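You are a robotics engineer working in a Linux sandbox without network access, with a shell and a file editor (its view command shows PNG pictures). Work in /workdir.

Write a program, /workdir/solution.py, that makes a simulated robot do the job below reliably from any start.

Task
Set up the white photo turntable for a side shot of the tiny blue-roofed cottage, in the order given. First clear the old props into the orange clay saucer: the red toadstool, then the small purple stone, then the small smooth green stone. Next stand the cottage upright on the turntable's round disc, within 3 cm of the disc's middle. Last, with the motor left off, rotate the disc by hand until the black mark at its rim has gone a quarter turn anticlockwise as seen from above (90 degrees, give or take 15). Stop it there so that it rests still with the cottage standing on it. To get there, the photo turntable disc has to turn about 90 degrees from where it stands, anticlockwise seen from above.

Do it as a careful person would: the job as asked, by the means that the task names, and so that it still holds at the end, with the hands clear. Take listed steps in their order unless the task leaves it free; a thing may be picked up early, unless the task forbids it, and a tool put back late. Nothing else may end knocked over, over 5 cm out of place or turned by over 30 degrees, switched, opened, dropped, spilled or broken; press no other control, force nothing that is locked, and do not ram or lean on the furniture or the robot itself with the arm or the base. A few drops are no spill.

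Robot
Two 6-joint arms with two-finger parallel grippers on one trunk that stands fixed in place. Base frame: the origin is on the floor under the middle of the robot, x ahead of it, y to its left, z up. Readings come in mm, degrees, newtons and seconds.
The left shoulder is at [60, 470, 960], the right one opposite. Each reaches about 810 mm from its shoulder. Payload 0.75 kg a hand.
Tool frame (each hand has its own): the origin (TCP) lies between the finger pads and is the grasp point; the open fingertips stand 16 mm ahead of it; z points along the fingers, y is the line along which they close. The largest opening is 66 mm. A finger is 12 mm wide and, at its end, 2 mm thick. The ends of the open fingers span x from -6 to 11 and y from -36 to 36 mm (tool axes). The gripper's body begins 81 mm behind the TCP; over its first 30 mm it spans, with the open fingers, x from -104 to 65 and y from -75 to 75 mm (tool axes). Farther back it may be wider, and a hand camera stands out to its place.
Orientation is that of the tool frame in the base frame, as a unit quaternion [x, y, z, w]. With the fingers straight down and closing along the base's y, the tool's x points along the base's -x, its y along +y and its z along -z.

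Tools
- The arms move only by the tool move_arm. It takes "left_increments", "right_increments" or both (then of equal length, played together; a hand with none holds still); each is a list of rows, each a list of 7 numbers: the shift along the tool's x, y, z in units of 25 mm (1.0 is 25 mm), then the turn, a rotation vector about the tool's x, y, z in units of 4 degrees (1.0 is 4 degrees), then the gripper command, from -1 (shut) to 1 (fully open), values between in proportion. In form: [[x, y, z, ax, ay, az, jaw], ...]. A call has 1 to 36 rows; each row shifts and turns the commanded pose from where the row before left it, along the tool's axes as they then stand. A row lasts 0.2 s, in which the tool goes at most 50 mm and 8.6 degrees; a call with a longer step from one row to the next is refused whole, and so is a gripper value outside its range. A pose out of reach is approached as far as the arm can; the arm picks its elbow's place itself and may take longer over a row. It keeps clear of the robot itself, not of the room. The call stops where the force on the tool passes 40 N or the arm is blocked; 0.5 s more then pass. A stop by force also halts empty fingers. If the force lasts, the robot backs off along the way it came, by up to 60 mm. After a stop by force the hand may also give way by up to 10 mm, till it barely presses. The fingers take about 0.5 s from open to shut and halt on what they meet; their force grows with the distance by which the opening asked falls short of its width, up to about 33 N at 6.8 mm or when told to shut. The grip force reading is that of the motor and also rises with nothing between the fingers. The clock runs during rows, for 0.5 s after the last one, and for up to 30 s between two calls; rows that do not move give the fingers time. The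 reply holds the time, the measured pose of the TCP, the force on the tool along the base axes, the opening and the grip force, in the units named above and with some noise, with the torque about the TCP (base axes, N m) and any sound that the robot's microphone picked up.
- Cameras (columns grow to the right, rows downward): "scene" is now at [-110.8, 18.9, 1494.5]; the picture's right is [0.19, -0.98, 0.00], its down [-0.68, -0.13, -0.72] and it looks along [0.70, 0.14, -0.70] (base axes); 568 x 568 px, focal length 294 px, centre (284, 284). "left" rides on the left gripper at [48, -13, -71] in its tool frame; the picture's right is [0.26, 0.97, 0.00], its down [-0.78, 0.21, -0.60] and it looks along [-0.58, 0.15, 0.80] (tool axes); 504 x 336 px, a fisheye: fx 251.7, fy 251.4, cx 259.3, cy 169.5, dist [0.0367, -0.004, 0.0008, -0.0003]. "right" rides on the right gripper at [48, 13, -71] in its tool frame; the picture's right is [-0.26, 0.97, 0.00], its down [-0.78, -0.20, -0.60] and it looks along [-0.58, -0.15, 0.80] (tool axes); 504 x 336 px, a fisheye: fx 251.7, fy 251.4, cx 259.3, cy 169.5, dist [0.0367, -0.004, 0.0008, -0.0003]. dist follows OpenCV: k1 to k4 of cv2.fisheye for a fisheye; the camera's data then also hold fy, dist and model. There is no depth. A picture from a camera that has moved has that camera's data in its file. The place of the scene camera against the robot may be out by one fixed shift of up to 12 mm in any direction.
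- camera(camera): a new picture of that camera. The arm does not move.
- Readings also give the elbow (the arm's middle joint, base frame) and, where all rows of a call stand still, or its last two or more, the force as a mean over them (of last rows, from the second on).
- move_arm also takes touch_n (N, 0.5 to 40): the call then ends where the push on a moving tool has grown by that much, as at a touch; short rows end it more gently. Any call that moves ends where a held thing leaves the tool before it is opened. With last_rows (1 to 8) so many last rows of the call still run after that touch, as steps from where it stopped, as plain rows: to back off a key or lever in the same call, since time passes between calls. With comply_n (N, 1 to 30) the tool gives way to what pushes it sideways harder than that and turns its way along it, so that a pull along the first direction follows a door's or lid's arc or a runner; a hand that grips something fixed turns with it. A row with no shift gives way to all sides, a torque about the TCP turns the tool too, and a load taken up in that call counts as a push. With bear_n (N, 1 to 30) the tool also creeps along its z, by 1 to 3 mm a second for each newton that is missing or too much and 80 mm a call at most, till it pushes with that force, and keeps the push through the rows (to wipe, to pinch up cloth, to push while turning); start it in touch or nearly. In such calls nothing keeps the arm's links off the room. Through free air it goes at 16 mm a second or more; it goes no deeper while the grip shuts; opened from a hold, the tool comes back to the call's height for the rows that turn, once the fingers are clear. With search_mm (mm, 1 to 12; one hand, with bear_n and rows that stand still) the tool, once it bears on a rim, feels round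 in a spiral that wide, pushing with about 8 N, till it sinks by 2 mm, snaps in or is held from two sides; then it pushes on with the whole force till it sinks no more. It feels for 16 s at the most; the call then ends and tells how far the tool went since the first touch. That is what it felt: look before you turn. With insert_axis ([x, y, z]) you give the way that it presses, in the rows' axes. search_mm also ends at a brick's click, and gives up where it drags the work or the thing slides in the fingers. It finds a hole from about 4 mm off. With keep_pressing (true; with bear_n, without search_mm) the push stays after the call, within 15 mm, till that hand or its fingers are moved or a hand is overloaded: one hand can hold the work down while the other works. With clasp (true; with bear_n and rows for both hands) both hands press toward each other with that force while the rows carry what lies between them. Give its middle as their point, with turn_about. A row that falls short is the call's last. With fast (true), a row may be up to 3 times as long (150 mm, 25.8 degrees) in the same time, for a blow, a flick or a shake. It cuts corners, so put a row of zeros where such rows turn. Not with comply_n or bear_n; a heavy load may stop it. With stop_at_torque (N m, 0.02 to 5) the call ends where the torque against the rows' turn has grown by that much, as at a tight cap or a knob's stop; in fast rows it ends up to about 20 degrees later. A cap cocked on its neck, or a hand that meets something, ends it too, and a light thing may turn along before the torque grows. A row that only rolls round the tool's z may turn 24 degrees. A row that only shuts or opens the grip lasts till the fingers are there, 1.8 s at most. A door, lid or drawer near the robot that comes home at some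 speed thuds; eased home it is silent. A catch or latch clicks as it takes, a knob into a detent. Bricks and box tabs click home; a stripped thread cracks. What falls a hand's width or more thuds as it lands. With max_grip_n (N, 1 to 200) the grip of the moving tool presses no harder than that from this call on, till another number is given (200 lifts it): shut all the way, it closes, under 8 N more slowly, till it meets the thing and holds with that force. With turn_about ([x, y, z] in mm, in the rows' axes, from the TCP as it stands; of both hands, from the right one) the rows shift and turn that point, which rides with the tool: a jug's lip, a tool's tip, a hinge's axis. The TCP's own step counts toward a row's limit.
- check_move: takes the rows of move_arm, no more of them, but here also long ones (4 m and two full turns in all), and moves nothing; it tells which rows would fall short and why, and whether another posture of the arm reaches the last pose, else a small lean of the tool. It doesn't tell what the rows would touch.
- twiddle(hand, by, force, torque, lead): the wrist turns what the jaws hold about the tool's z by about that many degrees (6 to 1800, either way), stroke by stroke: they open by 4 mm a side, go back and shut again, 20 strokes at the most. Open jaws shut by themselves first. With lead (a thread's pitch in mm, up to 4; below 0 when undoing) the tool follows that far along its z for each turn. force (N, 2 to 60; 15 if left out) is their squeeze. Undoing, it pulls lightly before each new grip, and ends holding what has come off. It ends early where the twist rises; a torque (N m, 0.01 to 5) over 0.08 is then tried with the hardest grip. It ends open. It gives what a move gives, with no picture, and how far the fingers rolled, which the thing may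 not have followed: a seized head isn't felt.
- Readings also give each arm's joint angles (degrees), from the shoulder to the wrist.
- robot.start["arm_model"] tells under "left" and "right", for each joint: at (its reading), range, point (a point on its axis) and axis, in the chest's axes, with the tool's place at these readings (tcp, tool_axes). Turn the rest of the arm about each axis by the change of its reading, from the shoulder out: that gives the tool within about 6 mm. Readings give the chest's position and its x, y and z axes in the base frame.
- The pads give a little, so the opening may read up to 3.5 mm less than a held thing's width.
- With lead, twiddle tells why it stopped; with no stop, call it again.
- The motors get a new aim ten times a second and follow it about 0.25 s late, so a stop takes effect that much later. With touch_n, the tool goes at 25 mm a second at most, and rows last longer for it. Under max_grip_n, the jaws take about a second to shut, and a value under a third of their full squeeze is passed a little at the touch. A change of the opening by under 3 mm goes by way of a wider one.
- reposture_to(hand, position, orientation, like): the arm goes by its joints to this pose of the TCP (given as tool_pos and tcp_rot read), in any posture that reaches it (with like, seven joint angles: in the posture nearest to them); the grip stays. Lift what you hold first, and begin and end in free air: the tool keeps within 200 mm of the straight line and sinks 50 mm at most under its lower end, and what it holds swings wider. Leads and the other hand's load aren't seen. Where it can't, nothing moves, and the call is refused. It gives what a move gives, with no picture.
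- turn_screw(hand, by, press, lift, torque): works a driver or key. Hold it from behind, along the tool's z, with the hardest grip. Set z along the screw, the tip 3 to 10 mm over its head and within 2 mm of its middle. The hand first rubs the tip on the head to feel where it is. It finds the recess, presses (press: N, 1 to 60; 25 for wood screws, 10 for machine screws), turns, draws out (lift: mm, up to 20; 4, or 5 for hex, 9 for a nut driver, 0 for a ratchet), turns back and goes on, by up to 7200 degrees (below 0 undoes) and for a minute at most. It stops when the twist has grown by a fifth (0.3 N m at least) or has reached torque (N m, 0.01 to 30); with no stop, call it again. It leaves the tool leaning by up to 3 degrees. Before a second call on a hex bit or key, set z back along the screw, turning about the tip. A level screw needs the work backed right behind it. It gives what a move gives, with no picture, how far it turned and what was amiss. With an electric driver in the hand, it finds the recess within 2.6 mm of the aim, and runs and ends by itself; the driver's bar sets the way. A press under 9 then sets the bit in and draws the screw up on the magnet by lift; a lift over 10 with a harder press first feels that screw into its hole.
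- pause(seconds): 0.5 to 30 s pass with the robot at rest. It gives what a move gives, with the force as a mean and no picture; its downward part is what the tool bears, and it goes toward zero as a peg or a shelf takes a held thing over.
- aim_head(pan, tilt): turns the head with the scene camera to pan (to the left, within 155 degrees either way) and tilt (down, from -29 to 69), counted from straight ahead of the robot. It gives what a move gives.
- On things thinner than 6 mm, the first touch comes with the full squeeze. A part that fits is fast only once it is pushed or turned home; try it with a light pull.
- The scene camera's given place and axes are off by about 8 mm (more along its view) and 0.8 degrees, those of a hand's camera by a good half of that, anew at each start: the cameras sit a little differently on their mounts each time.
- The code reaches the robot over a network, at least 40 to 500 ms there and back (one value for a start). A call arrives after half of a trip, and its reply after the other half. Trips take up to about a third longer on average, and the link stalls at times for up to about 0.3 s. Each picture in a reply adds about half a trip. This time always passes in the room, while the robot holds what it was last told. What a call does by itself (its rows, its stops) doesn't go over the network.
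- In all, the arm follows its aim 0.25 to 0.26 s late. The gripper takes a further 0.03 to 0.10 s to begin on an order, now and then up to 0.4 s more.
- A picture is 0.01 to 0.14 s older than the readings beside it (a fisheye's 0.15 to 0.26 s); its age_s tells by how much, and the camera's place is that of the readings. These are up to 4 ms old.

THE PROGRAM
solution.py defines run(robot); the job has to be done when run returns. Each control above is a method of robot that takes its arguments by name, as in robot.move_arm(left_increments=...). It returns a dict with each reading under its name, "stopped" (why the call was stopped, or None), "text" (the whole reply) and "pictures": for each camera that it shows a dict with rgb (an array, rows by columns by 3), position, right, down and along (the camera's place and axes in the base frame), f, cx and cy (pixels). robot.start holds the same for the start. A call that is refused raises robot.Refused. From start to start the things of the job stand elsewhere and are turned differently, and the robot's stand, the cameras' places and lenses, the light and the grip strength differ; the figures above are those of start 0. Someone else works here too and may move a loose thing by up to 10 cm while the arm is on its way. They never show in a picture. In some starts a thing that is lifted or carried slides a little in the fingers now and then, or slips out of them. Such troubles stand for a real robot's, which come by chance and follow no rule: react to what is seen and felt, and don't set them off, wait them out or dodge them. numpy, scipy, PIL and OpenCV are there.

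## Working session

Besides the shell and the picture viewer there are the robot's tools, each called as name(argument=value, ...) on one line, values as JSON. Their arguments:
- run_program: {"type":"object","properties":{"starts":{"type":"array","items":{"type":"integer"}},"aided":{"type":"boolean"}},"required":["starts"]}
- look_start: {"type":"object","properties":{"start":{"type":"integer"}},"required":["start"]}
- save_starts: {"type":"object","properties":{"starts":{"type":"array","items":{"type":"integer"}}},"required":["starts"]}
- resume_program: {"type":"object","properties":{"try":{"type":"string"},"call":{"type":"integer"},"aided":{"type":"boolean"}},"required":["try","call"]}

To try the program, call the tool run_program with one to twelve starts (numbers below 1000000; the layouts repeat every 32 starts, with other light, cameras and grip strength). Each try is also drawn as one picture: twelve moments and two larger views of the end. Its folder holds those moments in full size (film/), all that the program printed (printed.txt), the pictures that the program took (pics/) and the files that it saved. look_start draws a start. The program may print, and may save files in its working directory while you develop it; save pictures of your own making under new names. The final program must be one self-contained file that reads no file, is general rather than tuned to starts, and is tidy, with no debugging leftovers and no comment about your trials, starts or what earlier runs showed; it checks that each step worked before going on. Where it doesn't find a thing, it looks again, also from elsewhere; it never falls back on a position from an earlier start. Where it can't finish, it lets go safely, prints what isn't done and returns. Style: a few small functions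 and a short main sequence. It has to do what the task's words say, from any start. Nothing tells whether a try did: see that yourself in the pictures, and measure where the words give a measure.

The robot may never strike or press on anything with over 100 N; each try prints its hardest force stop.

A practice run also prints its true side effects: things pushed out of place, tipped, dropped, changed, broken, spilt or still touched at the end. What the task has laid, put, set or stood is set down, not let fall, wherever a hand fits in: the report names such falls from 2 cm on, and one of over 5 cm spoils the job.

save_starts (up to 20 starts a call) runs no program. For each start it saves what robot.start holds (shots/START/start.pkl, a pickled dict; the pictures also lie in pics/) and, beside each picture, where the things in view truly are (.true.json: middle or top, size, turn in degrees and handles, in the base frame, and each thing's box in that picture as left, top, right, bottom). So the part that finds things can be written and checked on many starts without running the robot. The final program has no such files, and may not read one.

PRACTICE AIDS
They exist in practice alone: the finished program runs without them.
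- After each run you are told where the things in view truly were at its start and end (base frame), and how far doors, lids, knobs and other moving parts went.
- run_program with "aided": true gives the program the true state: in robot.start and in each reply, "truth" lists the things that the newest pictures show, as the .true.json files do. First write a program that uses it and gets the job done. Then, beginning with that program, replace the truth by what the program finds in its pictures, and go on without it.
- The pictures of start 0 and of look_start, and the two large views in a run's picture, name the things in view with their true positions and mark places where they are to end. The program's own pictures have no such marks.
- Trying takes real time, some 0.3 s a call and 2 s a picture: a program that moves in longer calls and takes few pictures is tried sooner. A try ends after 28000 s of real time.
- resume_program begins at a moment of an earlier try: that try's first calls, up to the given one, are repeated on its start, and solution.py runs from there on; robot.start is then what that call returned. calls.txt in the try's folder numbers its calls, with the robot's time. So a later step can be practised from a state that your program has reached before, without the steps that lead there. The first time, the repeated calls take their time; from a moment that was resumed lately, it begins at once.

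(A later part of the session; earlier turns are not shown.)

run_program(starts=[68,69,76,77,87,95], aided=true)

```text
start 68: the program crashed; ended at 42 s after 32 calls; force stops 0; side effects: none; picture: runs/010_start68/film.png
truly, at the start (base frame, mm): clay toadstool middle [589.0, 301.0, 1002.0], turned 113.0 degrees; clay saucer middle [520.0, 19.0, 889.0], turned 177.0 degrees; tumbled amethyst middle [502.0, 310.0, 997.0], turned -27.0 degrees; tumbled jade middle [468.0, -78.0, 889.0], turned -121.0 degrees; tiny cottage middle [533.0, 109.0, 898.0], turned -40.0 degrees; turntable disc top [540.0, 320.0, 988.0], turned -90.0 degrees; photo turntable disc middle [540.0, 320.0, 982.0], turned to -0.0 degrees (shut 0.0, open 360.0); clip jar clip middle [424.0, -351.0, 1047.0], turned to 0.0 degrees (shut 0.0, open 150.0); clip jar lid middle [479.0, -351.0, 1052.0], turned to -0.0 degrees (shut 0.0, open 220.0); clip jar middle [480.0, -351.0, 962.0], turned -90.0 degrees; small spray bottle trigger middle [589.0, -411.0, 1060.0], turned to -0.0 degrees (shut 0.0, open 20.0); twine reel crank middle [490.0, 780.0, 1045.0], turned to -0.0 degrees (shut 0.0, open 360.0); clip jar clip middle [424.0, -191.0, 1047.0], turned to 0.0 degrees (shut 0.0, open 150.0); clip jar lid middle [479.0, -191.0, 1052.0], turned to -0.0 degrees (shut 0.0, open 220.0); small spray bottle middle [620.0, -411.0, 992.0], turned 0.0 degrees; clip jar middle [480.0, -191.0, 962.0], turned -90.0 degrees
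truly, at the end (base frame, mm): clay toadstool middle [589.0, 301.0, 1002.0], turned 113.0 degrees; clay saucer middle [520.0, 19.0, 889.0], turned 177.0 degrees; tumbled amethyst middle [502.0, 310.0, 997.0], turned -27.0 degrees; tumbled jade middle [468.0, -78.0, 889.0], turned -121.0 degrees; tiny cottage middle [533.0, 109.0, 898.0], turned -40.0 degrees; turntable disc top [540.0, 320.0, 988.0], turned -90.0 degrees; photo turntable disc middle [540.0, 320.0, 982.0], turned to -0.0 degrees (shut 0.0, open 360.0); clip jar clip middle [424.0, -191.0, 1047.0], turned to 0.0 degrees (shut 0.0, open 150.0); clip jar lid middle [479.0, -191.0, 1052.0], turned to -0.0 degrees (shut 0.0, open 220.0); clip jar middle [480.0, -191.0, 962.0], turned -90.0 degrees; clip jar clip middle [424.0, -351.0, 1047.0], turned to 0.0 degrees (shut 0.0, open 150.0); clip jar lid middle [479.0, -351.0, 1052.0], turned to -0.0 degrees (shut 0.0, open 220.0); clip jar middle [480.0, -351.0, 962.0], turned -90.0 degrees; moss cushion middle [610.0, -150.0, 893.0]; twine reel crank middle [490.0, 780.0, 1045.0], turned to -0.0 degrees (shut 0.0, open 360.0); moss cushion middle [609.0, -250.0, 893.0]
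truly, parts that move: photo turntable disc turns from 0 (shut) to 360 (open) degrees: -0 at the start, -0 to -0 on the way, -0 at the end; clip jar clip turns from 0 (shut) to 150 (open) degrees: 0 at the start, 0 to 0 on the way, 0 at the end; clip jar lid turns from 0 (shut) to 220 (open) degrees: -0 at the start, -0 to -0 on the way, -0 at the end; small spray bottle trigger turns from 0 (shut) to 20 (open) degrees: -0 at the start, -0 to -0 on the way, -0 at the end; twine reel crank turns from 0 (shut) to 360 (open) degrees: -0 at the start, -0 to -0 on the way, -0 at the end; clip jar clip turns from 0 (shut) to 150 (open) degrees: 0 at the start, 0 to 0 on the way, 0 at the end; clip jar lid turns from 0 (shut) to 220 (open) degrees: -0 at the start, -0 to -0 on the way, -0 at the end; photo turntable switch turns from 0 (shut) to 90 (open) degrees: 0 at the start, 0 to 0 on the way, 0 at the end
Traceback (most recent call last):
  File "solution.py", line 47, in run
    try: (main or p2.run)(R)
         ~~~~~~~~~~~~~~~~^^^
  File "/workdir/p2.py", line 524, in run
    survey(scene)
    ~~~~~~^^^^^^^
  File "/workdir/p2.py", line 271, in survey
    tours = [list(scene.tour(arm)) for arm in scene.arms]
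             ~~~~^^^^^^^^^^^^^^^^^
  File "/workdir/p2.py", line 196, in tour
    yield arm.gaze(carry(self.table, target), *stance)
          ~~~~~~~~^^^^^^^^^^^^^^^^^^^^^^^^^^^^^^^^^^^^
  File "/workdir/p2.py", line 141, in gaze
    self.jump(self.solve(self.raised(pose @ frame(turn=tip) @ frame(turn=roll * Z) @ frame(turn=14 * Y), 0)))
    ~~~~~~~~~^^^^^^^^^^^^^^^^^^^^^^^^^^^^^^^^^^^^^^^^^^^^^^^^^^^^^^^^^^^^^^^^^^^^^^^^^^^^^^^^^^^^^^^^^^^^^^^^
  File "/workdir/p2.py", line 118, in jump
    self.read(self.robot.reposture_to(hand=self.hand, position=pose[:3, 3].tolist(), like=np.insert(self.aim, 2, 0).tolist(),
              ~~~~~~~~~~~~~~~~~~~~~~~^^^^^^^^^^^^^^^^^^^^^^^^^^^^^^^^^^^^^^^^^^^^^^^^^^^^^^^^^^^^^^^^^^^^^^^^^^^^^^^^^^^^^^^^
  File "solution.py", line 23, in f
    rep=getattr(s.r,n)(**k);s.note(rep)
Refused: it found no way there; nothing moved

start 69: the program ran to its end; ended at 386 s after 208 calls; force stops 0; side effects: none; picture: runs/010_start69/film.png
truly, at the start (base frame, mm): clay toadstool middle [386.0, 193.0, 1002.0], turned -21.0 degrees; clay saucer middle [322.0, -21.0, 889.0], turned 18.0 degrees; tumbled amethyst middle [383.0, 241.0, 997.0], turned 80.0 degrees; tumbled jade middle [443.0, -261.0, 889.0], turned -155.0 degrees; tiny cottage middle [449.0, -170.0, 898.0], turned -119.0 degrees; turntable disc top [440.0, 220.0, 988.0], turned -90.0 degrees; photo turntable disc middle [440.0, 220.0, 982.0], turned to 0.0 degrees (shut 0.0, open 360.0); clip jar clip middle [324.0, -507.0, 1047.0], turned to 0.0 degrees (shut 0.0, open 150.0); clip jar lid middle [379.0, -507.0, 1052.0], turned to -0.0 degrees (shut 0.0, open 220.0); clip jar clip middle [324.0, -347.0, 1047.0], turned to 0.0 degrees (shut 0.0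, open 150.0); clip jar lid middle [379.0, -347.0, 1052.0], turned to -0.0 degrees (shut 0.0, open 220.0); clip jar middle [380.0, -507.0, 962.0], turned -90.0 degrees; small spray bottle trigger middle [489.0, -567.0, 1060.0], turned to -0.0 degrees (shut 0.0, open 20.0); clip jar middle [380.0, -347.0, 962.0], turned -90.0 degrees; photo turntable switch middle [277.0, 320.0, 932.0], turned to 0.0 degrees (shut 0.0, open 90.0); small spray bottle middle [520.0, -567.0, 992.0], turned 0.0 degrees
truly, at the end (base frame, mm): clay toadstool middle [337.0, -29.0, 898.0], turned -17.0 degrees; clay saucer middle [322.0, -21.0, 889.0], turned 17.0 degrees; tumbled amethyst middle [313.0, -1.0, 893.0], turned 100.0 degrees; tumbled jade middle [308.0, -33.0, 893.0], turned -70.0 degrees; tiny cottage middle [437.0, 219.0, 1006.0], turned -30.0 degrees; turntable disc top [440.0, 220.0, 988.0], turned 1.0 degrees; photo turntable disc middle [440.0, 220.0, 982.0], turned to 91.1 degrees (shut 0.0, open 360.0); clip jar clip middle [324.0, -507.0, 1047.0], turned to 0.0 degrees (shut 0.0, open 150.0); clip jar lid middle [379.0, -507.0, 1052.0], turned to -0.0 degrees (shut 0.0, open 220.0); twine reel crank middle [390.0, 680.0, 1045.0], turned to -0.0 degrees (shut 0.0, open 360.0); small spray bottle trigger middle [489.0, -567.0, 1060.0], turned to -0.0 degrees (shut 0.0, open 20.0); clip jar clip middle [324.0, -347.0, 1047.0], turned to 0.0 degrees (shut 0.0, open 150.0); clip jar lid middle [379.0, -347.0, 1052.0], turned to -0.0 degrees (shut 0.0, open 220.0); clip jar middle [380.0, -507.0, 962.0], turned -90.0 degrees; small spray bottle middle [520.0, -567.0, 992.0], turned 0.0 degrees; clip jar middle [380.0, -347.0, 962.0], turned -90.0 degrees
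truly, parts that move: photo turntable disc turns from 0 (shut) to 360 (open) degrees: 0 at the start, -0.3 to 91.3 on the way, 91.1 at the end; clip jar clip turns from 0 (shut) to 150 (open) degrees: 0 at the start, 0 to 0 on the way, 0 at the end; clip jar lid turns from 0 (shut) to 220 (open) degrees: -0 at the start, -0 to -0 on the way, -0 at the end; clip jar clip turns from 0 (shut) to 150 (open) degrees: 0 at the start, 0 to 0 on the way, 0 at the end; clip jar lid turns from 0 (shut) to 220 (open) degrees: -0 at the start, -0 to -0 on the way, -0 at the end; small spray bottle trigger turns from 0 (shut) to 20 (open) degrees: -0 at the start, -0 to -0 on the way, -0 at the end; photo turntable switch turns from 0 (shut) to 90 (open) degrees: 0 at the start, 0 to 0 on the way, 0 at the end; twine reel crank turns from 0 (shut) to 360 (open) degrees: -0 at the start, -0 to -0 on the way, -0 at the end

start 76: the program ran to its end; ended at 412 s after 176 calls; force stops 2, the hardest at 40 N; side effects: none; picture: runs/010_start76/film.png
truly, at the start (base frame, mm): clay toadstool middle [465.0, 258.0, 1002.0], turned 138.0 degrees; clay saucer middle [400.0, -56.0, 889.0], turned -24.0 degrees; tumbled amethyst middle [472.0, 335.0, 997.0], turned 167.0 degrees; tumbled jade middle [421.0, 73.0, 889.0], turned 17.0 degrees; tiny cottage middle [585.0, 84.0, 898.0], turned -114.0 degrees; turntable disc top [440.0, 320.0, 988.0], turned -90.0 degrees; photo turntable disc middle [440.0, 320.0, 982.0], turned to 0.0 degrees (shut 0.0, open 360.0); clip jar clip middle [324.0, -415.0, 1047.0], turned to 0.0 degrees (shut 0.0, open 150.0); clip jar lid middle [379.0, -415.0, 1052.0], turned to -0.0 degrees (shut 0.0, open 220.0); small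 spray bottle trigger middle [489.0, -475.0, 1060.0], turned to -0.0 degrees (shut 0.0, open 20.0); clip jar middle [380.0, -415.0, 962.0], turned -90.0 degrees; clip jar clip middle [324.0, -255.0, 1047.0], turned to 0.0 degrees (shut 0.0, open 150.0); clip jar lid middle [379.0, -255.0, 1052.0], turned to -0.0 degrees (shut 0.0, open 220.0); small spray bottle middle [520.0, -475.0, 992.0], turned 0.0 degrees; photo turntable switch middle [277.0, 420.0, 932.0], turned to 0.0 degrees (shut 0.0, open 90.0); clip jar middle [380.0, -255.0, 962.0], turned -90.0 degrees
truly, at the end (base frame, mm): clay toadstool middle [417.0, -65.0, 898.0], turned 108.0 degrees; clay saucer middle [404.0, -56.0, 889.0], turned -21.0 degrees; tumbled amethyst middle [399.0, -37.0, 893.0], turned 103.0 degrees; tumbled jade middle [433.0, -1.0, 893.0], turned 19.0 degrees; tiny cottage middle [585.0, 84.0, 898.0], turned -114.0 degrees; turntable disc top [440.0, 320.0, 988.0], turned -90.0 degrees; photo turntable disc middle [440.0, 320.0, 982.0], turned to -0.4 degrees (shut 0.0, open 360.0); clip jar clip middle [324.0, -415.0, 1047.0], turned to 0.0 degrees (shut 0.0, open 150.0); clip jar lid middle [379.0, -415.0, 1052.0], turned to -0.0 degrees (shut 0.0, open 220.0); small spray bottle trigger middle [489.0, -475.0, 1060.0], turned to -0.0 degrees (shut 0.0, open 20.0); twine reel crank middle [390.0, 780.0, 1045.0], turned to -0.0 degrees (shut 0.0, open 360.0); clip jar middle [380.0, -415.0, 962.0], turned -90.0 degrees; photo turntable switch middle [277.0, 420.0, 932.0], turned to 0.0 degrees (shut 0.0, open 90.0); small spray bottle middle [520.0, -475.0, 992.0], turned 0.0 degrees; clip jar clip middle [324.0, -255.0, 1047.0], turned to 0.0 degrees (shut 0.0, open 150.0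); clip jar lid middle [379.0, -255.0, 1052.0], turned to -0.0 degrees (shut 0.0, open 220.0)
truly, parts that move: photo turntable disc turns from 0 (shut) to 360 (open) degrees: 0 at the start, -0.4 to 0 on the way, -0.4 at the end; clip jar clip turns from 0 (shut) to 150 (open) degrees: 0 at the start, 0 to 0 on the way, 0 at the end; clip jar lid turns from 0 (shut) to 220 (open) degrees: -0 at the start, -0 to -0 on the way, -0 at the end; small spray bottle trigger turns from 0 (shut) to 20 (open) degrees: -0 at the start, -0 to -0 on the way, -0 at the end; clip jar clip turns from 0 (shut) to 150 (open) degrees: 0 at the start, 0 to 0 on the way, 0 at the end; clip jar lid turns from 0 (shut) to 220 (open) degrees: -0 at the start, -0 to -0 on the way, -0 at the end; photo turntable switch turns from 0 (shut) to 90 (open) degrees: 0 at the start, 0 to 0 on the way, 0 at the end; twine reel crank turns from 0 (shut) to 360 (open) degrees: -0 at the start, -0 to -0 on the way, -0 at the end
Trying again: the right arm stopped: stopped in row 4 (right hand): the force on the tool passed its limit at 40 N (the readings are from after the stop); the commanded pose is now the measured one
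Trying again: the right arm stopped: stopped in row 4 (right hand): the force on the tool passed its limit at 40 N (the readings are from after the stop); the commanded pose is now the measured one
Trying again: the green stone is not where it was
Trying again: the green stone is not where it was
Trying again: the green stone is not where it was
Trying again: the green stone is not where it was
Trying again: the green stone is not where it was
Trying again: the green stone is not where it was
Not done: the green stone could not be put in its place

start 77: the program ran to its end; ended at 520 s after 217 calls; force stops 4, the hardest at 56 N; side effects: saucer was pushed out of place; picture: runs/010_start77/film.png
truly, at the start (base frame, mm): clay toadstool middle [534.0, 57.0, 1002.0], turned -8.0 degrees; clay saucer middle [365.0, -165.0, 889.0], turned 53.0 degrees; tumbled amethyst middle [425.0, 113.0, 997.0], turned 114.0 degrees; tumbled jade middle [493.0, -352.0, 889.0], turned 30.0 degrees; tiny cottage middle [556.0, -287.0, 898.0], turned -29.0 degrees; turntable disc top [490.0, 70.0, 988.0], turned -90.0 degrees; photo turntable disc middle [490.0, 70.0, 982.0], turned to -0.0 degrees (shut 0.0, open 360.0); twine reel crank middle [440.0, 530.0, 1045.0], turned to -0.0 degrees (shut 0.0, open 360.0); clip jar clip middle [374.0, -486.0, 1047.0], turned to 0.0 degrees (shut 0.0, open 150.0); clip jar lid middle [429.0, -486.0, 1052.0], turned to -0.0 degrees (shut 0.0, open 220.0); fern leaf middle [370.0, 650.0, 881.0], turned -180.0 degrees; clip jar middle [430.0, -486.0, 962.0], turned -90.0 degrees; photo turntable switch middle [327.0, 170.0, 932.0], turned to 0.0 degrees (shut 0.0, open 90.0); fern leaf middle [510.0, 650.0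, 881.0], turned 180.0 degrees; flower press crank middle [461.0, 850.0, 1108.0], turned to 0.0 degrees (shut 0.0, open 720.0); moss cushion middle [560.0, -400.0, 893.0]
truly, at the end (base frame, mm): clay toadstool middle [394.0, -158.0, 898.0], turned 12.0 degrees; clay saucer middle [391.0, -171.0, 889.0], turned 21.0 degrees; tumbled amethyst middle [369.0, -177.0, 893.0], turned 65.0 degrees; tumbled jade middle [518.0, -136.0, 892.0], turned 61.0 degrees; tiny cottage middle [556.0, -287.0, 898.0], turned -29.0 degrees; turntable disc top [490.0, 70.0, 988.0], turned -87.0 degrees; photo turntable disc middle [490.0, 70.0, 982.0], turned to 3.4 degrees (shut 0.0, open 360.0); clip jar clip middle [374.0, -646.0, 1047.0], turned to 0.0 degrees (shut 0.0, open 150.0); clip jar clip middle [374.0, -486.0, 1047.0], turned to 0.0 degrees (shut 0.0, open 150.0); clip jar lid middle [429.0, -646.0, 1052.0], turned to -0.0 degrees (shut 0.0, open 220.0); clip jar lid middle [429.0, -486.0, 1052.0], turned to -0.0 degrees (shut 0.0, open 220.0); twine reel crank middle [440.0, 530.0, 1045.0], turned to -0.0 degrees (shut 0.0, open 360.0); small spray bottle trigger middle [539.0, -706.0, 1060.0], turned to -0.0 degrees (shut 0.0, open 20.0); clip jar middle [430.0, -646.0, 962.0], turned -90.0 degrees; flower press crank middle [461.0, 850.0, 1108.0], turned to 0.0 degrees (shut 0.0, open 720.0); clip jar middle [430.0, -486.0, 962.0], turned -90.0 degrees
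truly, parts that move: photo turntable disc turns from 0 (shut) to 360 (open) degrees: -0 at the start, -0 to 3.6 on the way, 3.4 at the end; twine reel crank turns from 0 (shut) to 360 (open) degrees: -0 at the start, -0 to -0 on the way, -0 at the end; clip jar clip turns from 0 (shut) to 150 (open) degrees: 0 at the start, 0 to 0 on the way, 0 at the end; clip jar lid turns from 0 (shut) to 220 (open) degrees: -0 at the start, -0 to -0 on the way, -0 at the end; photo turntable switch turns from 0 (shut) to 90 (open) degrees: 0 at the start, 0 to 0 on the way, 0 at the end; flower press crank turns from 0 (shut) to 720 (open) degrees: 0 at the start, 0 to 0 on the way, 0 at the end; flower press platen slides from 0 (shut) to 36 (open) mm: 0 at the start, 0 to 0 on the way, 0 at the end; clip jar clip turns from 0 (shut) to 150 (open) degrees: 0 at the start, 0 to 0 on the way, 0 at the end
Trying again: the right arm stopped: stopped in row 22 (right hand): the force on the tool passed its limit at 56 N (the readings are from after the stop); the commanded pose is now the measured one
Trying again: the right arm stopped: stopped in row 6 (right hand): the force on the tool passed its limit at 46 N (the readings are from after the stop); the commanded pose is now the measured one
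Trying again: the right arm stopped: stopped in row 36 (right hand): the force on the tool passed its limit at 40 N (the readings are from after the stop); the commanded pose is now the measured one
Trying again: the right arm stopped: stopped in row 1 (right hand): the force on the tool passed its limit at 40 N (the readings are from after the stop); the commanded pose is now the measured one
Trying again: the green stone is not where it was
Trying again: the green stone is not where it was
Trying again: the green stone is not where it was
Trying again: the green stone is not where it was
Trying again: the green stone is not where it was
Not done: the green stone could not be put in its place

start 87: the program ran to its end; ended at 296 s after 142 calls; force stops 1, the hardest at 40 N; side effects: none; picture: runs/010_start87/film.png
truly, at the start (base frame, mm): clay toadstool middle [512.0, 301.0, 1002.0], turned -84.0 degrees; clay saucer middle [492.0, 10.0, 889.0], turned 42.0 degrees; tumbled amethyst middle [567.0, 286.0, 997.0], turned 42.0 degrees; tumbled jade middle [495.0, -150.0, 889.0], turned -113.0 degrees; tiny cottage middle [683.0, -83.0, 898.0], turned 22.0 degrees; turntable disc top [590.0, 270.0, 988.0], turned -90.0 degrees; photo turntable disc middle [590.0, 270.0, 982.0], turned to 0.0 degrees (shut 0.0, open 360.0); clip jar clip middle [474.0, -454.0, 1047.0], turned to 0.0 degrees (shut 0.0, open 150.0); clip jar lid middle [529.0, -454.0, 1052.0], turned to -0.0 degrees (shut 0.0, open 220.0); clip jar lid middle [529.0, -294.0, 1052.0], turned to -0.0 degrees (shut 0.0, open 220.0); clip jar middle [530.0, -454.0, 962.0], turned -90.0 degrees; photo turntable switch middle [427.0, 370.0, 932.0], turned to 0.0 degrees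 (shut 0.0, open 90.0); small spray bottle trigger middle [639.0, -514.0, 1060.0], turned to -0.0 degrees (shut 0.0, open 20.0); clip jar middle [530.0, -294.0, 962.0], turned -90.0 degrees; small spray bottle middle [670.0, -514.0, 992.0], turned 0.0 degrees
truly, at the end (base frame, mm): clay toadstool middle [507.0, 12.0, 898.0], turned -113.0 degrees; clay saucer middle [491.0, 15.0, 889.0], turned 44.0 degrees; tumbled amethyst middle [483.0, 31.0, 893.0], turned -55.0 degrees; tumbled jade middle [478.0, 5.0, 893.0], turned -132.0 degrees; tiny cottage middle [683.0, -83.0, 898.0], turned 22.0 degrees; turntable disc top [590.0, 270.0, 988.0], turned -90.0 degrees; photo turntable disc middle [590.0, 270.0, 982.0], turned to -0.2 degrees (shut 0.0, open 360.0); clip jar clip middle [474.0, -454.0, 1047.0], turned to 0.0 degrees (shut 0.0, open 150.0); clip jar lid middle [529.0, -454.0, 1052.0], turned to -0.0 degrees (shut 0.0, open 220.0); twine reel crank middle [540.0, 730.0, 1045.0], turned to -0.0 degrees (shut 0.0, open 360.0); clip jar clip middle [474.0, -294.0, 1047.0], turned to 0.0 degrees (shut 0.0, open 150.0); small spray bottle trigger middle [639.0, -514.0, 1060.0], turned to -0.0 degrees (shut 0.0, open 20.0); photo turntable switch middle [427.0, 370.0, 932.0], turned to 0.0 degrees (shut 0.0, open 90.0); clip jar middle [530.0, -454.0, 962.0], turned -90.0 degrees; clip jar lid middle [529.0, -294.0, 1052.0], turned to -0.0 degrees (shut 0.0, open 220.0)
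truly, parts that move: photo turntable disc turns from 0 (shut) to 360 (open) degrees: 0 at the start, -0.2 to 0 on the way, -0.2 at the end; clip jar clip turns from 0 (shut) to 150 (open) degrees: 0 at the start, 0 to 0 on the way, 0 at the end; clip jar lid turns from 0 (shut) to 220 (open) degrees: -0 at the start, -0 to -0 on the way, -0 at the end; clip jar lid turns from 0 (shut) to 220 (open) degrees: -0 at the start, -0 to -0 on the way, -0 at the end; photo turntable switch turns from 0 (shut) to 90 (open) degrees: 0 at the start, 0 to 0 on the way, 0 at the end; small spray bottle trigger turns from 0 (shut) to 20 (open) degrees: -0 at the start, -0 to -0 on the way, -0 at the end; twine reel crank turns from 0 (shut) to 360 (open) degrees: -0 at the start, -0 to -0 on the way, -0 at the end; tampers drawer slides from 0 (shut) to 270 (open) mm: 0 at the start, 0 to 0 on the way, 0 at the end
Trying again: the left arm stopped: stopped in row 4 (left hand): the force on the tool passed its limit at 40 N (the readings are from after the stop); the commanded pose is now the measured one
Trying again: there is no room to handle the cottage
Trying again: there is no room to handle the cottage
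Trying again: there is no room to handle the cottage
Trying again: there is no room to handle the cottage
Trying again: there is no room to handle the cottage
Trying again: there is no room to handle the cottage
Trying again: there is no room to handle the cottage
Trying again: there is no room to handle the cottage
Not done: the cottage could not be put in its place

start 95: the program ran to its end; ended at 741 s after 385 calls; force stops 0; side effects: cottage tipped; picture: runs/010_start95/film.png
truly, at the start (base frame, mm): clay toadstool middle [670.0, 135.0, 1002.0], turned -1.0 degrees; clay saucer middle [450.0, -90.0, 889.0], turned 84.0 degrees; tumbled amethyst middle [627.0, 191.0, 997.0], turned -152.0 degrees; tumbled jade middle [484.0, -251.0, 889.0], turned -62.0 degrees; tiny cottage middle [632.0, -213.0, 898.0], turned -175.0 degrees; turntable disc top [590.0, 170.0, 988.0], turned -90.0 degrees; photo turntable disc middle [590.0, 170.0, 982.0], turned to -0.0 degrees (shut 0.0, open 360.0); twine reel crank middle [540.0, 630.0, 1045.0], turned to -0.0 degrees (shut 0.0, open 360.0); photo turntable switch middle [427.0, 270.0, 932.0], turned to 0.0 degrees (shut 0.0, open 90.0); clip jar clip middle [474.0, -410.0, 1047.0], turned to 0.0 degrees (shut 0.0, open 150.0); clip jar lid middle [530.0, -410.0, 1052.0], turned to -0.0 degrees (shut 0.0, open 220.0); fern leaf middle [470.0, 750.0, 881.0], turned -180.0 degrees
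truly, at the end (base frame, mm): clay toadstool middle [466.0, -99.0, 898.0], turned 5.0 degrees; clay saucer middle [450.0, -96.0, 889.0], turned 86.0 degrees; tumbled amethyst middle [441.0, -79.0, 893.0], turned 125.0 degrees; tumbled jade middle [440.0, -108.0, 893.0], turned -120.0 degrees; tiny cottage middle [640.0, -244.0, 895.0], turned -165.0 degrees; turntable disc top [590.0, 170.0, 988.0], turned -85.0 degrees; photo turntable disc middle [590.0, 170.0, 982.0], turned to 4.7 degrees (shut 0.0, open 360.0); clip jar clip middle [474.0, -570.0, 1047.0], turned to 0.0 degrees (shut 0.0, open 150.0); clip jar lid middle [530.0, -570.0, 1052.0], turned to -0.0 degrees (shut 0.0, open 220.0); twine reel crank middle [540.0, 630.0, 1045.0], turned to -0.0 degrees (shut 0.0, open 360.0); clip jar clip middle [474.0, -410.0, 1047.0], turned to 0.0 degrees (shut 0.0, open 150.0); clip jar lid middle [530.0, -410.0, 1052.0], turned to -0.0 degrees (shut 0.0, open 220.0); clip jar middle [530.0, -570.0, 962.0], turned -90.0 degrees; small spray bottle trigger middle [639.0, -630.0, 1060.0], turned to -0.0 degrees (shut 0.0, open 20.0); clip jar middle [530.0, -410.0, 962.0], turned -90.0 degrees
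truly, parts that move: photo turntable disc turns from 0 (shut) to 360 (open) degrees: -0 at the start, -4.2 to 5.5 on the way, 4.7 at the end; twine reel crank turns from 0 (shut) to 360 (open) degrees: -0 at the start, -0 to -0 on the way, -0 at the end; photo turntable switch turns from 0 (shut) to 90 (open) degrees: 0 at the start, 0 to 0 on the way, 0 at the end; clip jar clip turns from 0 (shut) to 150 (open) degrees: 0 at the start, 0 to 0 on the way, 0 at the end; clip jar lid turns from 0 (shut) to 220 (open) degrees: -0 at the start, -0 to -0 on the way, -0 at the end; clip jar lid turns from 0 (shut) to 220 (open) degrees: -0 at the start, -0 to -0 on the way, -0 at the end; clip jar lid turns from 0 (shut) to 220 (open) degrees: -0 at the start, -0 to -0 on the way, -0 at the end; small spray bottle trigger turns from 0 (shut) to 20 (open) degrees: -0 at the start, -0 to -0 on the way, -0 at the end
Trying again: the right arm stopped: stopped in row 7 (right hand): the held thing left the tool; the commanded pose is now the measured one
Trying again: the cottage is not where it was
Trying again: the cottage is not where it was
Trying again: the cottage is not where it was
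Trying again: the cottage is not where it was
Trying again: the cottage is not where it was
Trying again: the cottage is not where it was
Trying again: the cottage is not where it was
Not done: the cottage could not be put in its place
```

```bash
cd /workdir && wc -l p1.py p2.py dev.py && cat p1.py
```

```text
  273 p1.py
  530 p2.py
   51 dev.py
  854 total
"""Clear the photo turntable into the saucer, stand the cottage on it and turn the disc a quarter.

Lengths are in mm, angles in degrees, poses are 4 x 4 matrices in the robot's base frame.
"""
import cv2
import numpy as np
from scipy.optimize import least_squares
from scipy.spatial import ConvexHull, cKDTree
from scipy.spatial.transform import Rotation

BENCH, SAUCER_FLOOR, HOUSING, DISC = LEVELS = 880.0, 884.0, 972.0, 988.0
DISC_RADIUS, HOUSING_HALF = 125, 150
X, Y, Z = np.eye(3)
JOINTS, SHOULDER, ELBOW = [0, 1, 3, 4, 5, 6], 1, 2
LINK, REACH, HAND = 303, 600, 200
PARKED = np.array([-25.0, -22, 75, 0, 100, 0])
# How far the aim of each soft joint has to lie from its goal, going forth and going back.
LAG_FORTH, LAG_BACK = np.array([(0.1, -0.25, -0.15, 0.1, 0.1, 0.1), (-0.15, -1.8, -0.75, -0.15, -0.15, -0.1)])
FINGERTIPS = np.array([(6.5, -34, 16), (6.5, 34, 16)])
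OPEN, WIDE, NARROW = 66, 56, 38
HEADINGS = np.arange(0, 360, 15)
LEANS = np.array([(out, side) for side in (0, -15, 15) for out in (-20, -10, 0, 10, 20, 25, 30, 35, 40, 45, 50)])
HOVER, CEILING = 60, 1120


class Failure(Exception):
    """A step that cannot be finished."""


# ---------------------------------------------------------------- geometry

def frame(shift=(0, 0, 0), turn=(0, 0, 0)):
    pose = np.eye(4)
    pose[:3, :3] = cv2.Rodrigues(np.radians(turn))[0]
    pose[:3, 3] = shift
    return pose


def turn_of(pose):
    return Rotation.from_matrix(pose[:3, :3]).as_rotvec(degrees=True)


def carry(pose, points):
    return np.asarray(points) @ pose[:3, :3].T + pose[:3, 3]


def bearing(vector):
    return np.degrees(np.arctan2(vector[1], vector[0]))


def toward(angle):
    angle = np.radians(angle)
    return np.stack([np.cos(angle), np.sin(angle), 0 * angle], axis=-1)


def wrap(angle, period=360):
    return (angle + period / 2) % period - period / 2


def apart(a, b):
    """Level distance between two poses."""
    return np.linalg.norm(a[:2, 3] - b[:2, 3])


def hand_pose(point, heading, lean, side=0):
    """Fingers down, then leaning out towards the heading and to its side. They close across the heading."""
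    return frame(point, heading * Z) @ frame(turn=side * X) @ frame(turn=(180 - lean) * Y)


def grid(*axes):
    return np.stack(np.meshgrid(*axes, indexing='ij'), axis=-1).reshape(-1, len(axes)).astype(float)


def rings(*circles):
    return np.vstack([radius * toward(np.arange(0, 360, 12)) + z * Z for radius, z in circles])


def pebble(*size):
    return rings(*[(np.cos(a), 1 + np.sin(a)) for a in np.linspace(-1.2, 1.2, 7)]) * size / 2


# ---------------------------------------------------------------- things

class Thing:
    """shape: points of its coloured part. tint: a score of log(R/G) and log(B/G), over 1 where it is
    surely that colour. waist: the height at which it is gripped. awkward: the cost of each heading of
    the hand, counted from its long axis; None for a round thing. rocks: the tilt from which it rights itself."""

    def __init__(self, name, shape, tint, waist, awkward=None, rocks=0):
        self.name, self.shape, self.tint, self.middle = name, shape, tint, shape.mean(axis=0)
        self.round = awkward is None
        too_low = (LEANS[:, 1] != 0) & (waist < 20)
        self.awkward = np.add.outer(0 * HEADINGS if self.round else awkward, np.where(too_low, np.inf, 0))
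        tilt = np.linalg.norm(LEANS[:, None] - LEANS, axis=2)
        self.tilting = np.where((tilt <= rocks) & ~too_low, 1.5 * (tilt / (rocks + 1)) ** 2, np.inf)
        pads = frame((-3.5, 0, min(-4, waist - 17.5)))
        self.grips = np.array([[hand_pose(waist * Z, heading, *lean) @ pads for lean in LEANS] for heading in HEADINGS])


ASKEW = np.sin(np.radians(HEADINGS)) ** 2
TOADSTOOL = Thing('red toadstool', rings((13.5, 16), (12.5, 21), (9.5, 25.5), (5, 28.5)),
                  lambda r, b: np.minimum(r + 1.1 * b - 0.08, r - b - 0.2) / 0.2, 18)
PURPLE = Thing('purple stone', pebble(29, 21, 17),
               lambda r, b: np.minimum(r + 0.02, b - 0.06) / 0.1, 8.5, 2 * ASKEW, rocks=30)
GREEN = Thing('green stone', pebble(33, 26, 18),
              lambda r, b: np.minimum(-r - 0.02, 0.27 - abs(b + 0.3)) / 0.12, 9, 1.5 * ASKEW, rocks=30)
COTTAGE = Thing('cottage', np.vstack([grid((-18, 0, 18), (-14.7, 0, 14.7), [19]), grid((-18, 0, 18), [0], (29, 33))]),
                lambda r, b: np.minimum(b + 0.15, 0.12 - r) / 0.22, 21, np.where(HEADINGS % 90, np.inf, 0), rocks=15)
SAUCER = Thing('saucer', rings((46, 18), (40, 9), (34, 0)), lambda r, b: np.minimum(r - 0.35, -b - 0.15) / 0.16, 0)
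PROPS = TOADSTOOL, PURPLE, GREEN
THINGS = (SAUCER, COTTAGE) + PROPS


# ---------------------------------------------------------------- seeing

class View:
    """A picture with its camera."""

    def __init__(self, picture):
        self.pose = frame(picture['position'])
        self.pose[:3, :3] = np.column_stack([picture[key] for key in ('right', 'down', 'along')])
        self.focal = np.array([picture['f'], picture.get('fy', picture['f'])])
        self.centre = np.array([picture['cx'], picture['cy']])
        self.lens = np.append(picture['dist'][::-1], 1) if 'dist' in picture else None
        rgb = cv2.GaussianBlur(picture['rgb'].astype(np.float32), (0, 0), 0.7)
        r, g, b = cv2.split(np.log(rgb + 8))
        self.red, self.blue, self.light = r - g, b - g, rgb.max(axis=2)
        self.size = np.array(self.light.shape[::-1])

    def pixels(self, points):
        local = (np.asarray(points) - self.pose[:3, 3]) @ self.pose[:3, :3]
        side = np.linalg.norm(local[..., :2], axis=-1, keepdims=True) + 1e-9
        angle = np.minimum(np.arctan2(side, local[..., 2:]), 1.5)
        radius = np.tan(angle) if self.lens is None else angle * np.polyval(self.lens, angle ** 2)
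        return local[..., :2] / side * radius * self.focal + self.centre

    def on_level(self, pixel, z):
        offset = (pixel - self.centre) / self.focal
        radius = np.linalg.norm(offset) + 1e-9
        angle = np.arctan(radius)
        for _ in range(0 if self.lens is None else 6):
            angle = radius / np.polyval(self.lens, angle ** 2)
        ray = self.pose[:3, :3] @ np.append(offset / radius * np.sin(angle), np.cos(angle))
        return self.pose[:3, 3] + ray * (z - self.pose[2, 3]) / min(ray[2], -1e-3)

    def sample(self, image, points):
        at = np.clip(np.rint(self.pixels(points)), 0, self.size - 1).astype(int)
        return image[at[..., 1], at[..., 0]]

    def contrast(self, image, template, poses):
        """How well a template of (points, weight) parts suits the image at each pose."""
        return sum(weight * self.sample(image, [carry(pose, points) for pose in poses]).mean(axis=1)
                   for points, weight in template)


def find_turntable(view):
    """The turntable's pose on the floor plan, from its white housing on the black plate."""
    along = np.arange(-130, 131, 20)
    template = [(grid(along[::3], along[::3], [HOUSING]), 1)]
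    for size, z, weight in (151, BENCH + 22, 0.5), (164, BENCH + 6, -1), (176, BENCH + 6, -1), (185, BENCH, 1):
        template.append((np.vstack([grid([11 - size], along, [z]), grid(along, [-size], [z])]), weight))
    best = frame()
    for steps in (grid(range(300, 750, 8), range(-200, 600, 8), [0]),
                  grid(range(-14, 15, 2), range(-14, 15, 2), range(-8, 9))):
        poses = [best @ frame((x, y, 0), yaw * Z) for x, y, yaw in steps]
        scores = view.contrast(np.log(view.light + 20), template, poses)
        best = poses[scores.argmax()]
    return best if scores.max() > 3.8 else None


def find_jars(view, table):
    """Points filling the glass jars, whose foot, lid and walls look greyer than the wood."""
    def walls(radius):
        return grid([0], (-radius, radius), range(20, 160, 10))

    template = [(rings((46, 2)), 1.5), (rings((59, 0)), -1), (rings((32, 2)), -0.5), (walls(47), 1), (walls(60), -1),
                (rings((45, 165)), 1), (rings((25, 165)), -0.5), (rings((68, 165)), -0.5)]
    feet = carry(table, grid(range(-150, 100, 5), range(-800, -250, 5), [BENCH]))
    poses = [frame(foot, bearing(foot - view.pose[:3, 3]) * Z) for foot in feet]
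    scores = view.contrast(np.clip(view.blue, -0.42, -0.05), template, poses)
    for _ in range(2):
        if scores.max() > 0.17:
            foot = feet[scores.argmax()]
            yield foot + rings(*grid((18, 36, 55), range(0, 181, 10)))
            scores[np.linalg.norm(feet - foot, axis=1) < 140] = 0


def outlines(view, thing):
    """Convex outlines of the patches in the thing's colour, cut from loosely to strictly."""
    tint = thing.tint(view.red, view.blue)
    for least, dimmest in (0, 70), (0.5, 70), (0.2, 20), (0.6, 20), (1, 20), (1.4, 20), (1.8, 20), (2.2, 20):
        mask = ((tint > least) & (view.light > np.where(tint > 1, 20, dimmest))).astype(np.uint8)
        for patch in cv2.findContours(mask, cv2.RETR_LIST, cv2.CHAIN_APPROX_SIMPLE)[0]:
            if cv2.contourArea(patch, True) < -8:
                filled = cv2.fillConvexPoly(np.zeros_like(mask), cv2.convexHull(patch), 1)
                if np.percentile(tint[filled > 0], 80) > 0.9:
                    yield cv2.findContours(filled, cv2.RETR_LIST, cv2.CHAIN_APPROX_NONE)[0][0][:, 0]


def fit_outline(view, shape, edge, start):
    """Shift and turn a shape from the start pose till it fills the outline: (misfit in pixels, pose)."""
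    def pose(x):
        return frame(start[:3, 3] + (x[0], x[1], 0), x[2] * Z) @ frame(turn=turn_of(start))

    def misfit(x):
        sides = ConvexHull(view.pixels(carry(pose(x), shape)), qhull_options='QJ').equations
        return np.append((edge @ sides[:, :2].T + sides[:, 2]).max(axis=1) + 0.5 - x[3], 2 * x[3])

    fit = least_squares(misfit, np.ones(4), loss='cauchy', f_scale=1.5, ftol=1e-3, diff_step=1e-3, x_scale=(1, 1, 5, 1))
    return np.abs(fit.fun[:-1]).mean() + 0.3 * abs(fit.x[3]), pose(fit.x)


def matches(view, thing, level_at):
    """Poses of the thing that explain a patch, each with a doubt that is under 1 for a good match."""
    for edge in outlines(view, thing):
        inside = edge[((edge > 1) & (edge < view.size - 2)).all(axis=1)]
        for level in LEVELS:
            foot = view.on_level(edge.mean(axis=0), level + thing.middle[2]) - thing.middle
            sight = foot - view.pose[:3, 3]
            if level_at(foot, thing) != level or len(inside) < 0.55 * len(edge) or sight[2] > -0.4 * np.linalg.norm(sight):
                continue
            area = ConvexHull(view.pixels(thing.shape + foot)).volume
            guesses = [(thing.shape, yaw, 0) for yaw in ([0] if thing.round else [0, 60, 120])]
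            if thing is COTTAGE:  # the far slope of the glossy roof may mirror the bench
                guesses += [(thing.shape[thing.shape[:, 1] >= 0], bearing(sight) + yaw, 0.15) for yaw in (60, 120)]
            for shape, yaw, doubt in guesses if 0.35 < cv2.contourArea(edge) / area < 1.7 else ():
                misfit, pose = fit_outline(view, shape, inside[::len(inside) // 90 + 1], frame(foot, yaw * Z))
                yield doubt + misfit / (0.45 + 0.035 * np.sqrt(area)), pose


def find(view, thing, level_at):
    doubt, pose = min(matches(view, thing, level_at), key=lambda match: match[0], default=(1, None))
    return pose if doubt < 1 else None


def find_plants(view, table, loose):
    """Points filling the pots and moss: upright columns whose strong colour hides the wood."""
    wood = carry(table, grid(range(-150, 150, 10), range(-450, -220, 10), [BENCH]))
    blue = view.blue - np.median(view.sample(view.blue, wood))
    plant = ((view.red > 0.5) | (blue < -0.25)).astype(np.uint8)
    for points in loose:
        outline = cv2.convexHull(np.rint(view.pixels(points)).astype(np.int32))
        for thickness in -1, 5:
            cv2.drawContours(plant, [outline], 0, 0, thickness)
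    feet = carry(table, grid(range(-170, 260, 8), range(-800, -200, 8), [BENCH]))
    columns = feet[:, None] + np.arange(0, 50, 10)[:, None] * Z
    solid = np.cumprod(view.sample(plant, columns), axis=1) > 0
    leaves = feet[solid[:, -1], None] + grid((-12, 12), (-20, 20), range(55, 140, 15))
    return np.vstack([columns[solid], leaves.reshape(-1, 3)])


def find_mark(view, table):
    """Bearing of the black mark from the disc's middle: a short dark streak with white all round it."""
    angles, radii = np.arange(0, 360, 0.5), np.arange(88, 129, 2)
    points = table[:3, 3] + DISC * Z + radii[:, None, None] * toward(angles)
    pixels, light = view.pixels(points), np.log(view.sample(view.light, points) + 8)
    ends = [np.roll(light[[0, -1]], shift, axis=1) for shift in range(-9, 10)]
    around = np.vstack(ends + [np.roll(light, shift, axis=1) for shift in (-9, 9)]).min(axis=0)
    grey = np.hypot(view.sample(view.red, points), view.sample(view.blue, points)) < 0.35
    usable = (grey & ((pixels > 0) & (pixels < view.size)).all(axis=2)).all(axis=0)
    depth = (around - np.median(light[abs(radii - 108) < 7], axis=0)) * usable
    return float(angles[depth.argmax()]) if depth.max() > 0.1 else None


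def find_fingertips(views, mount):
    """Pixels of the open fingertips: they alone stay dark in all of a hand camera's pictures."""
    light, tool = np.max([view.light for view in views], axis=0), views[0].pose @ np.linalg.inv(mount)
    for tip in FINGERTIPS:
        guess, root = views[0].pixels(carry(tool, [tip, tip * (0, 1.1, 0)]))
        pixels = (grid(range(-40, 41), range(-40, 41)) + guess).astype(int)
        shade = light[pixels[:, 1], pixels[:, 0]]
        dark = pixels[shade < np.percentile(shade, (3, 70)) @ (0.6, 0.4)]
        yield dark[np.argsort(dark @ (root - guess))[:5]].mean(axis=0)
```

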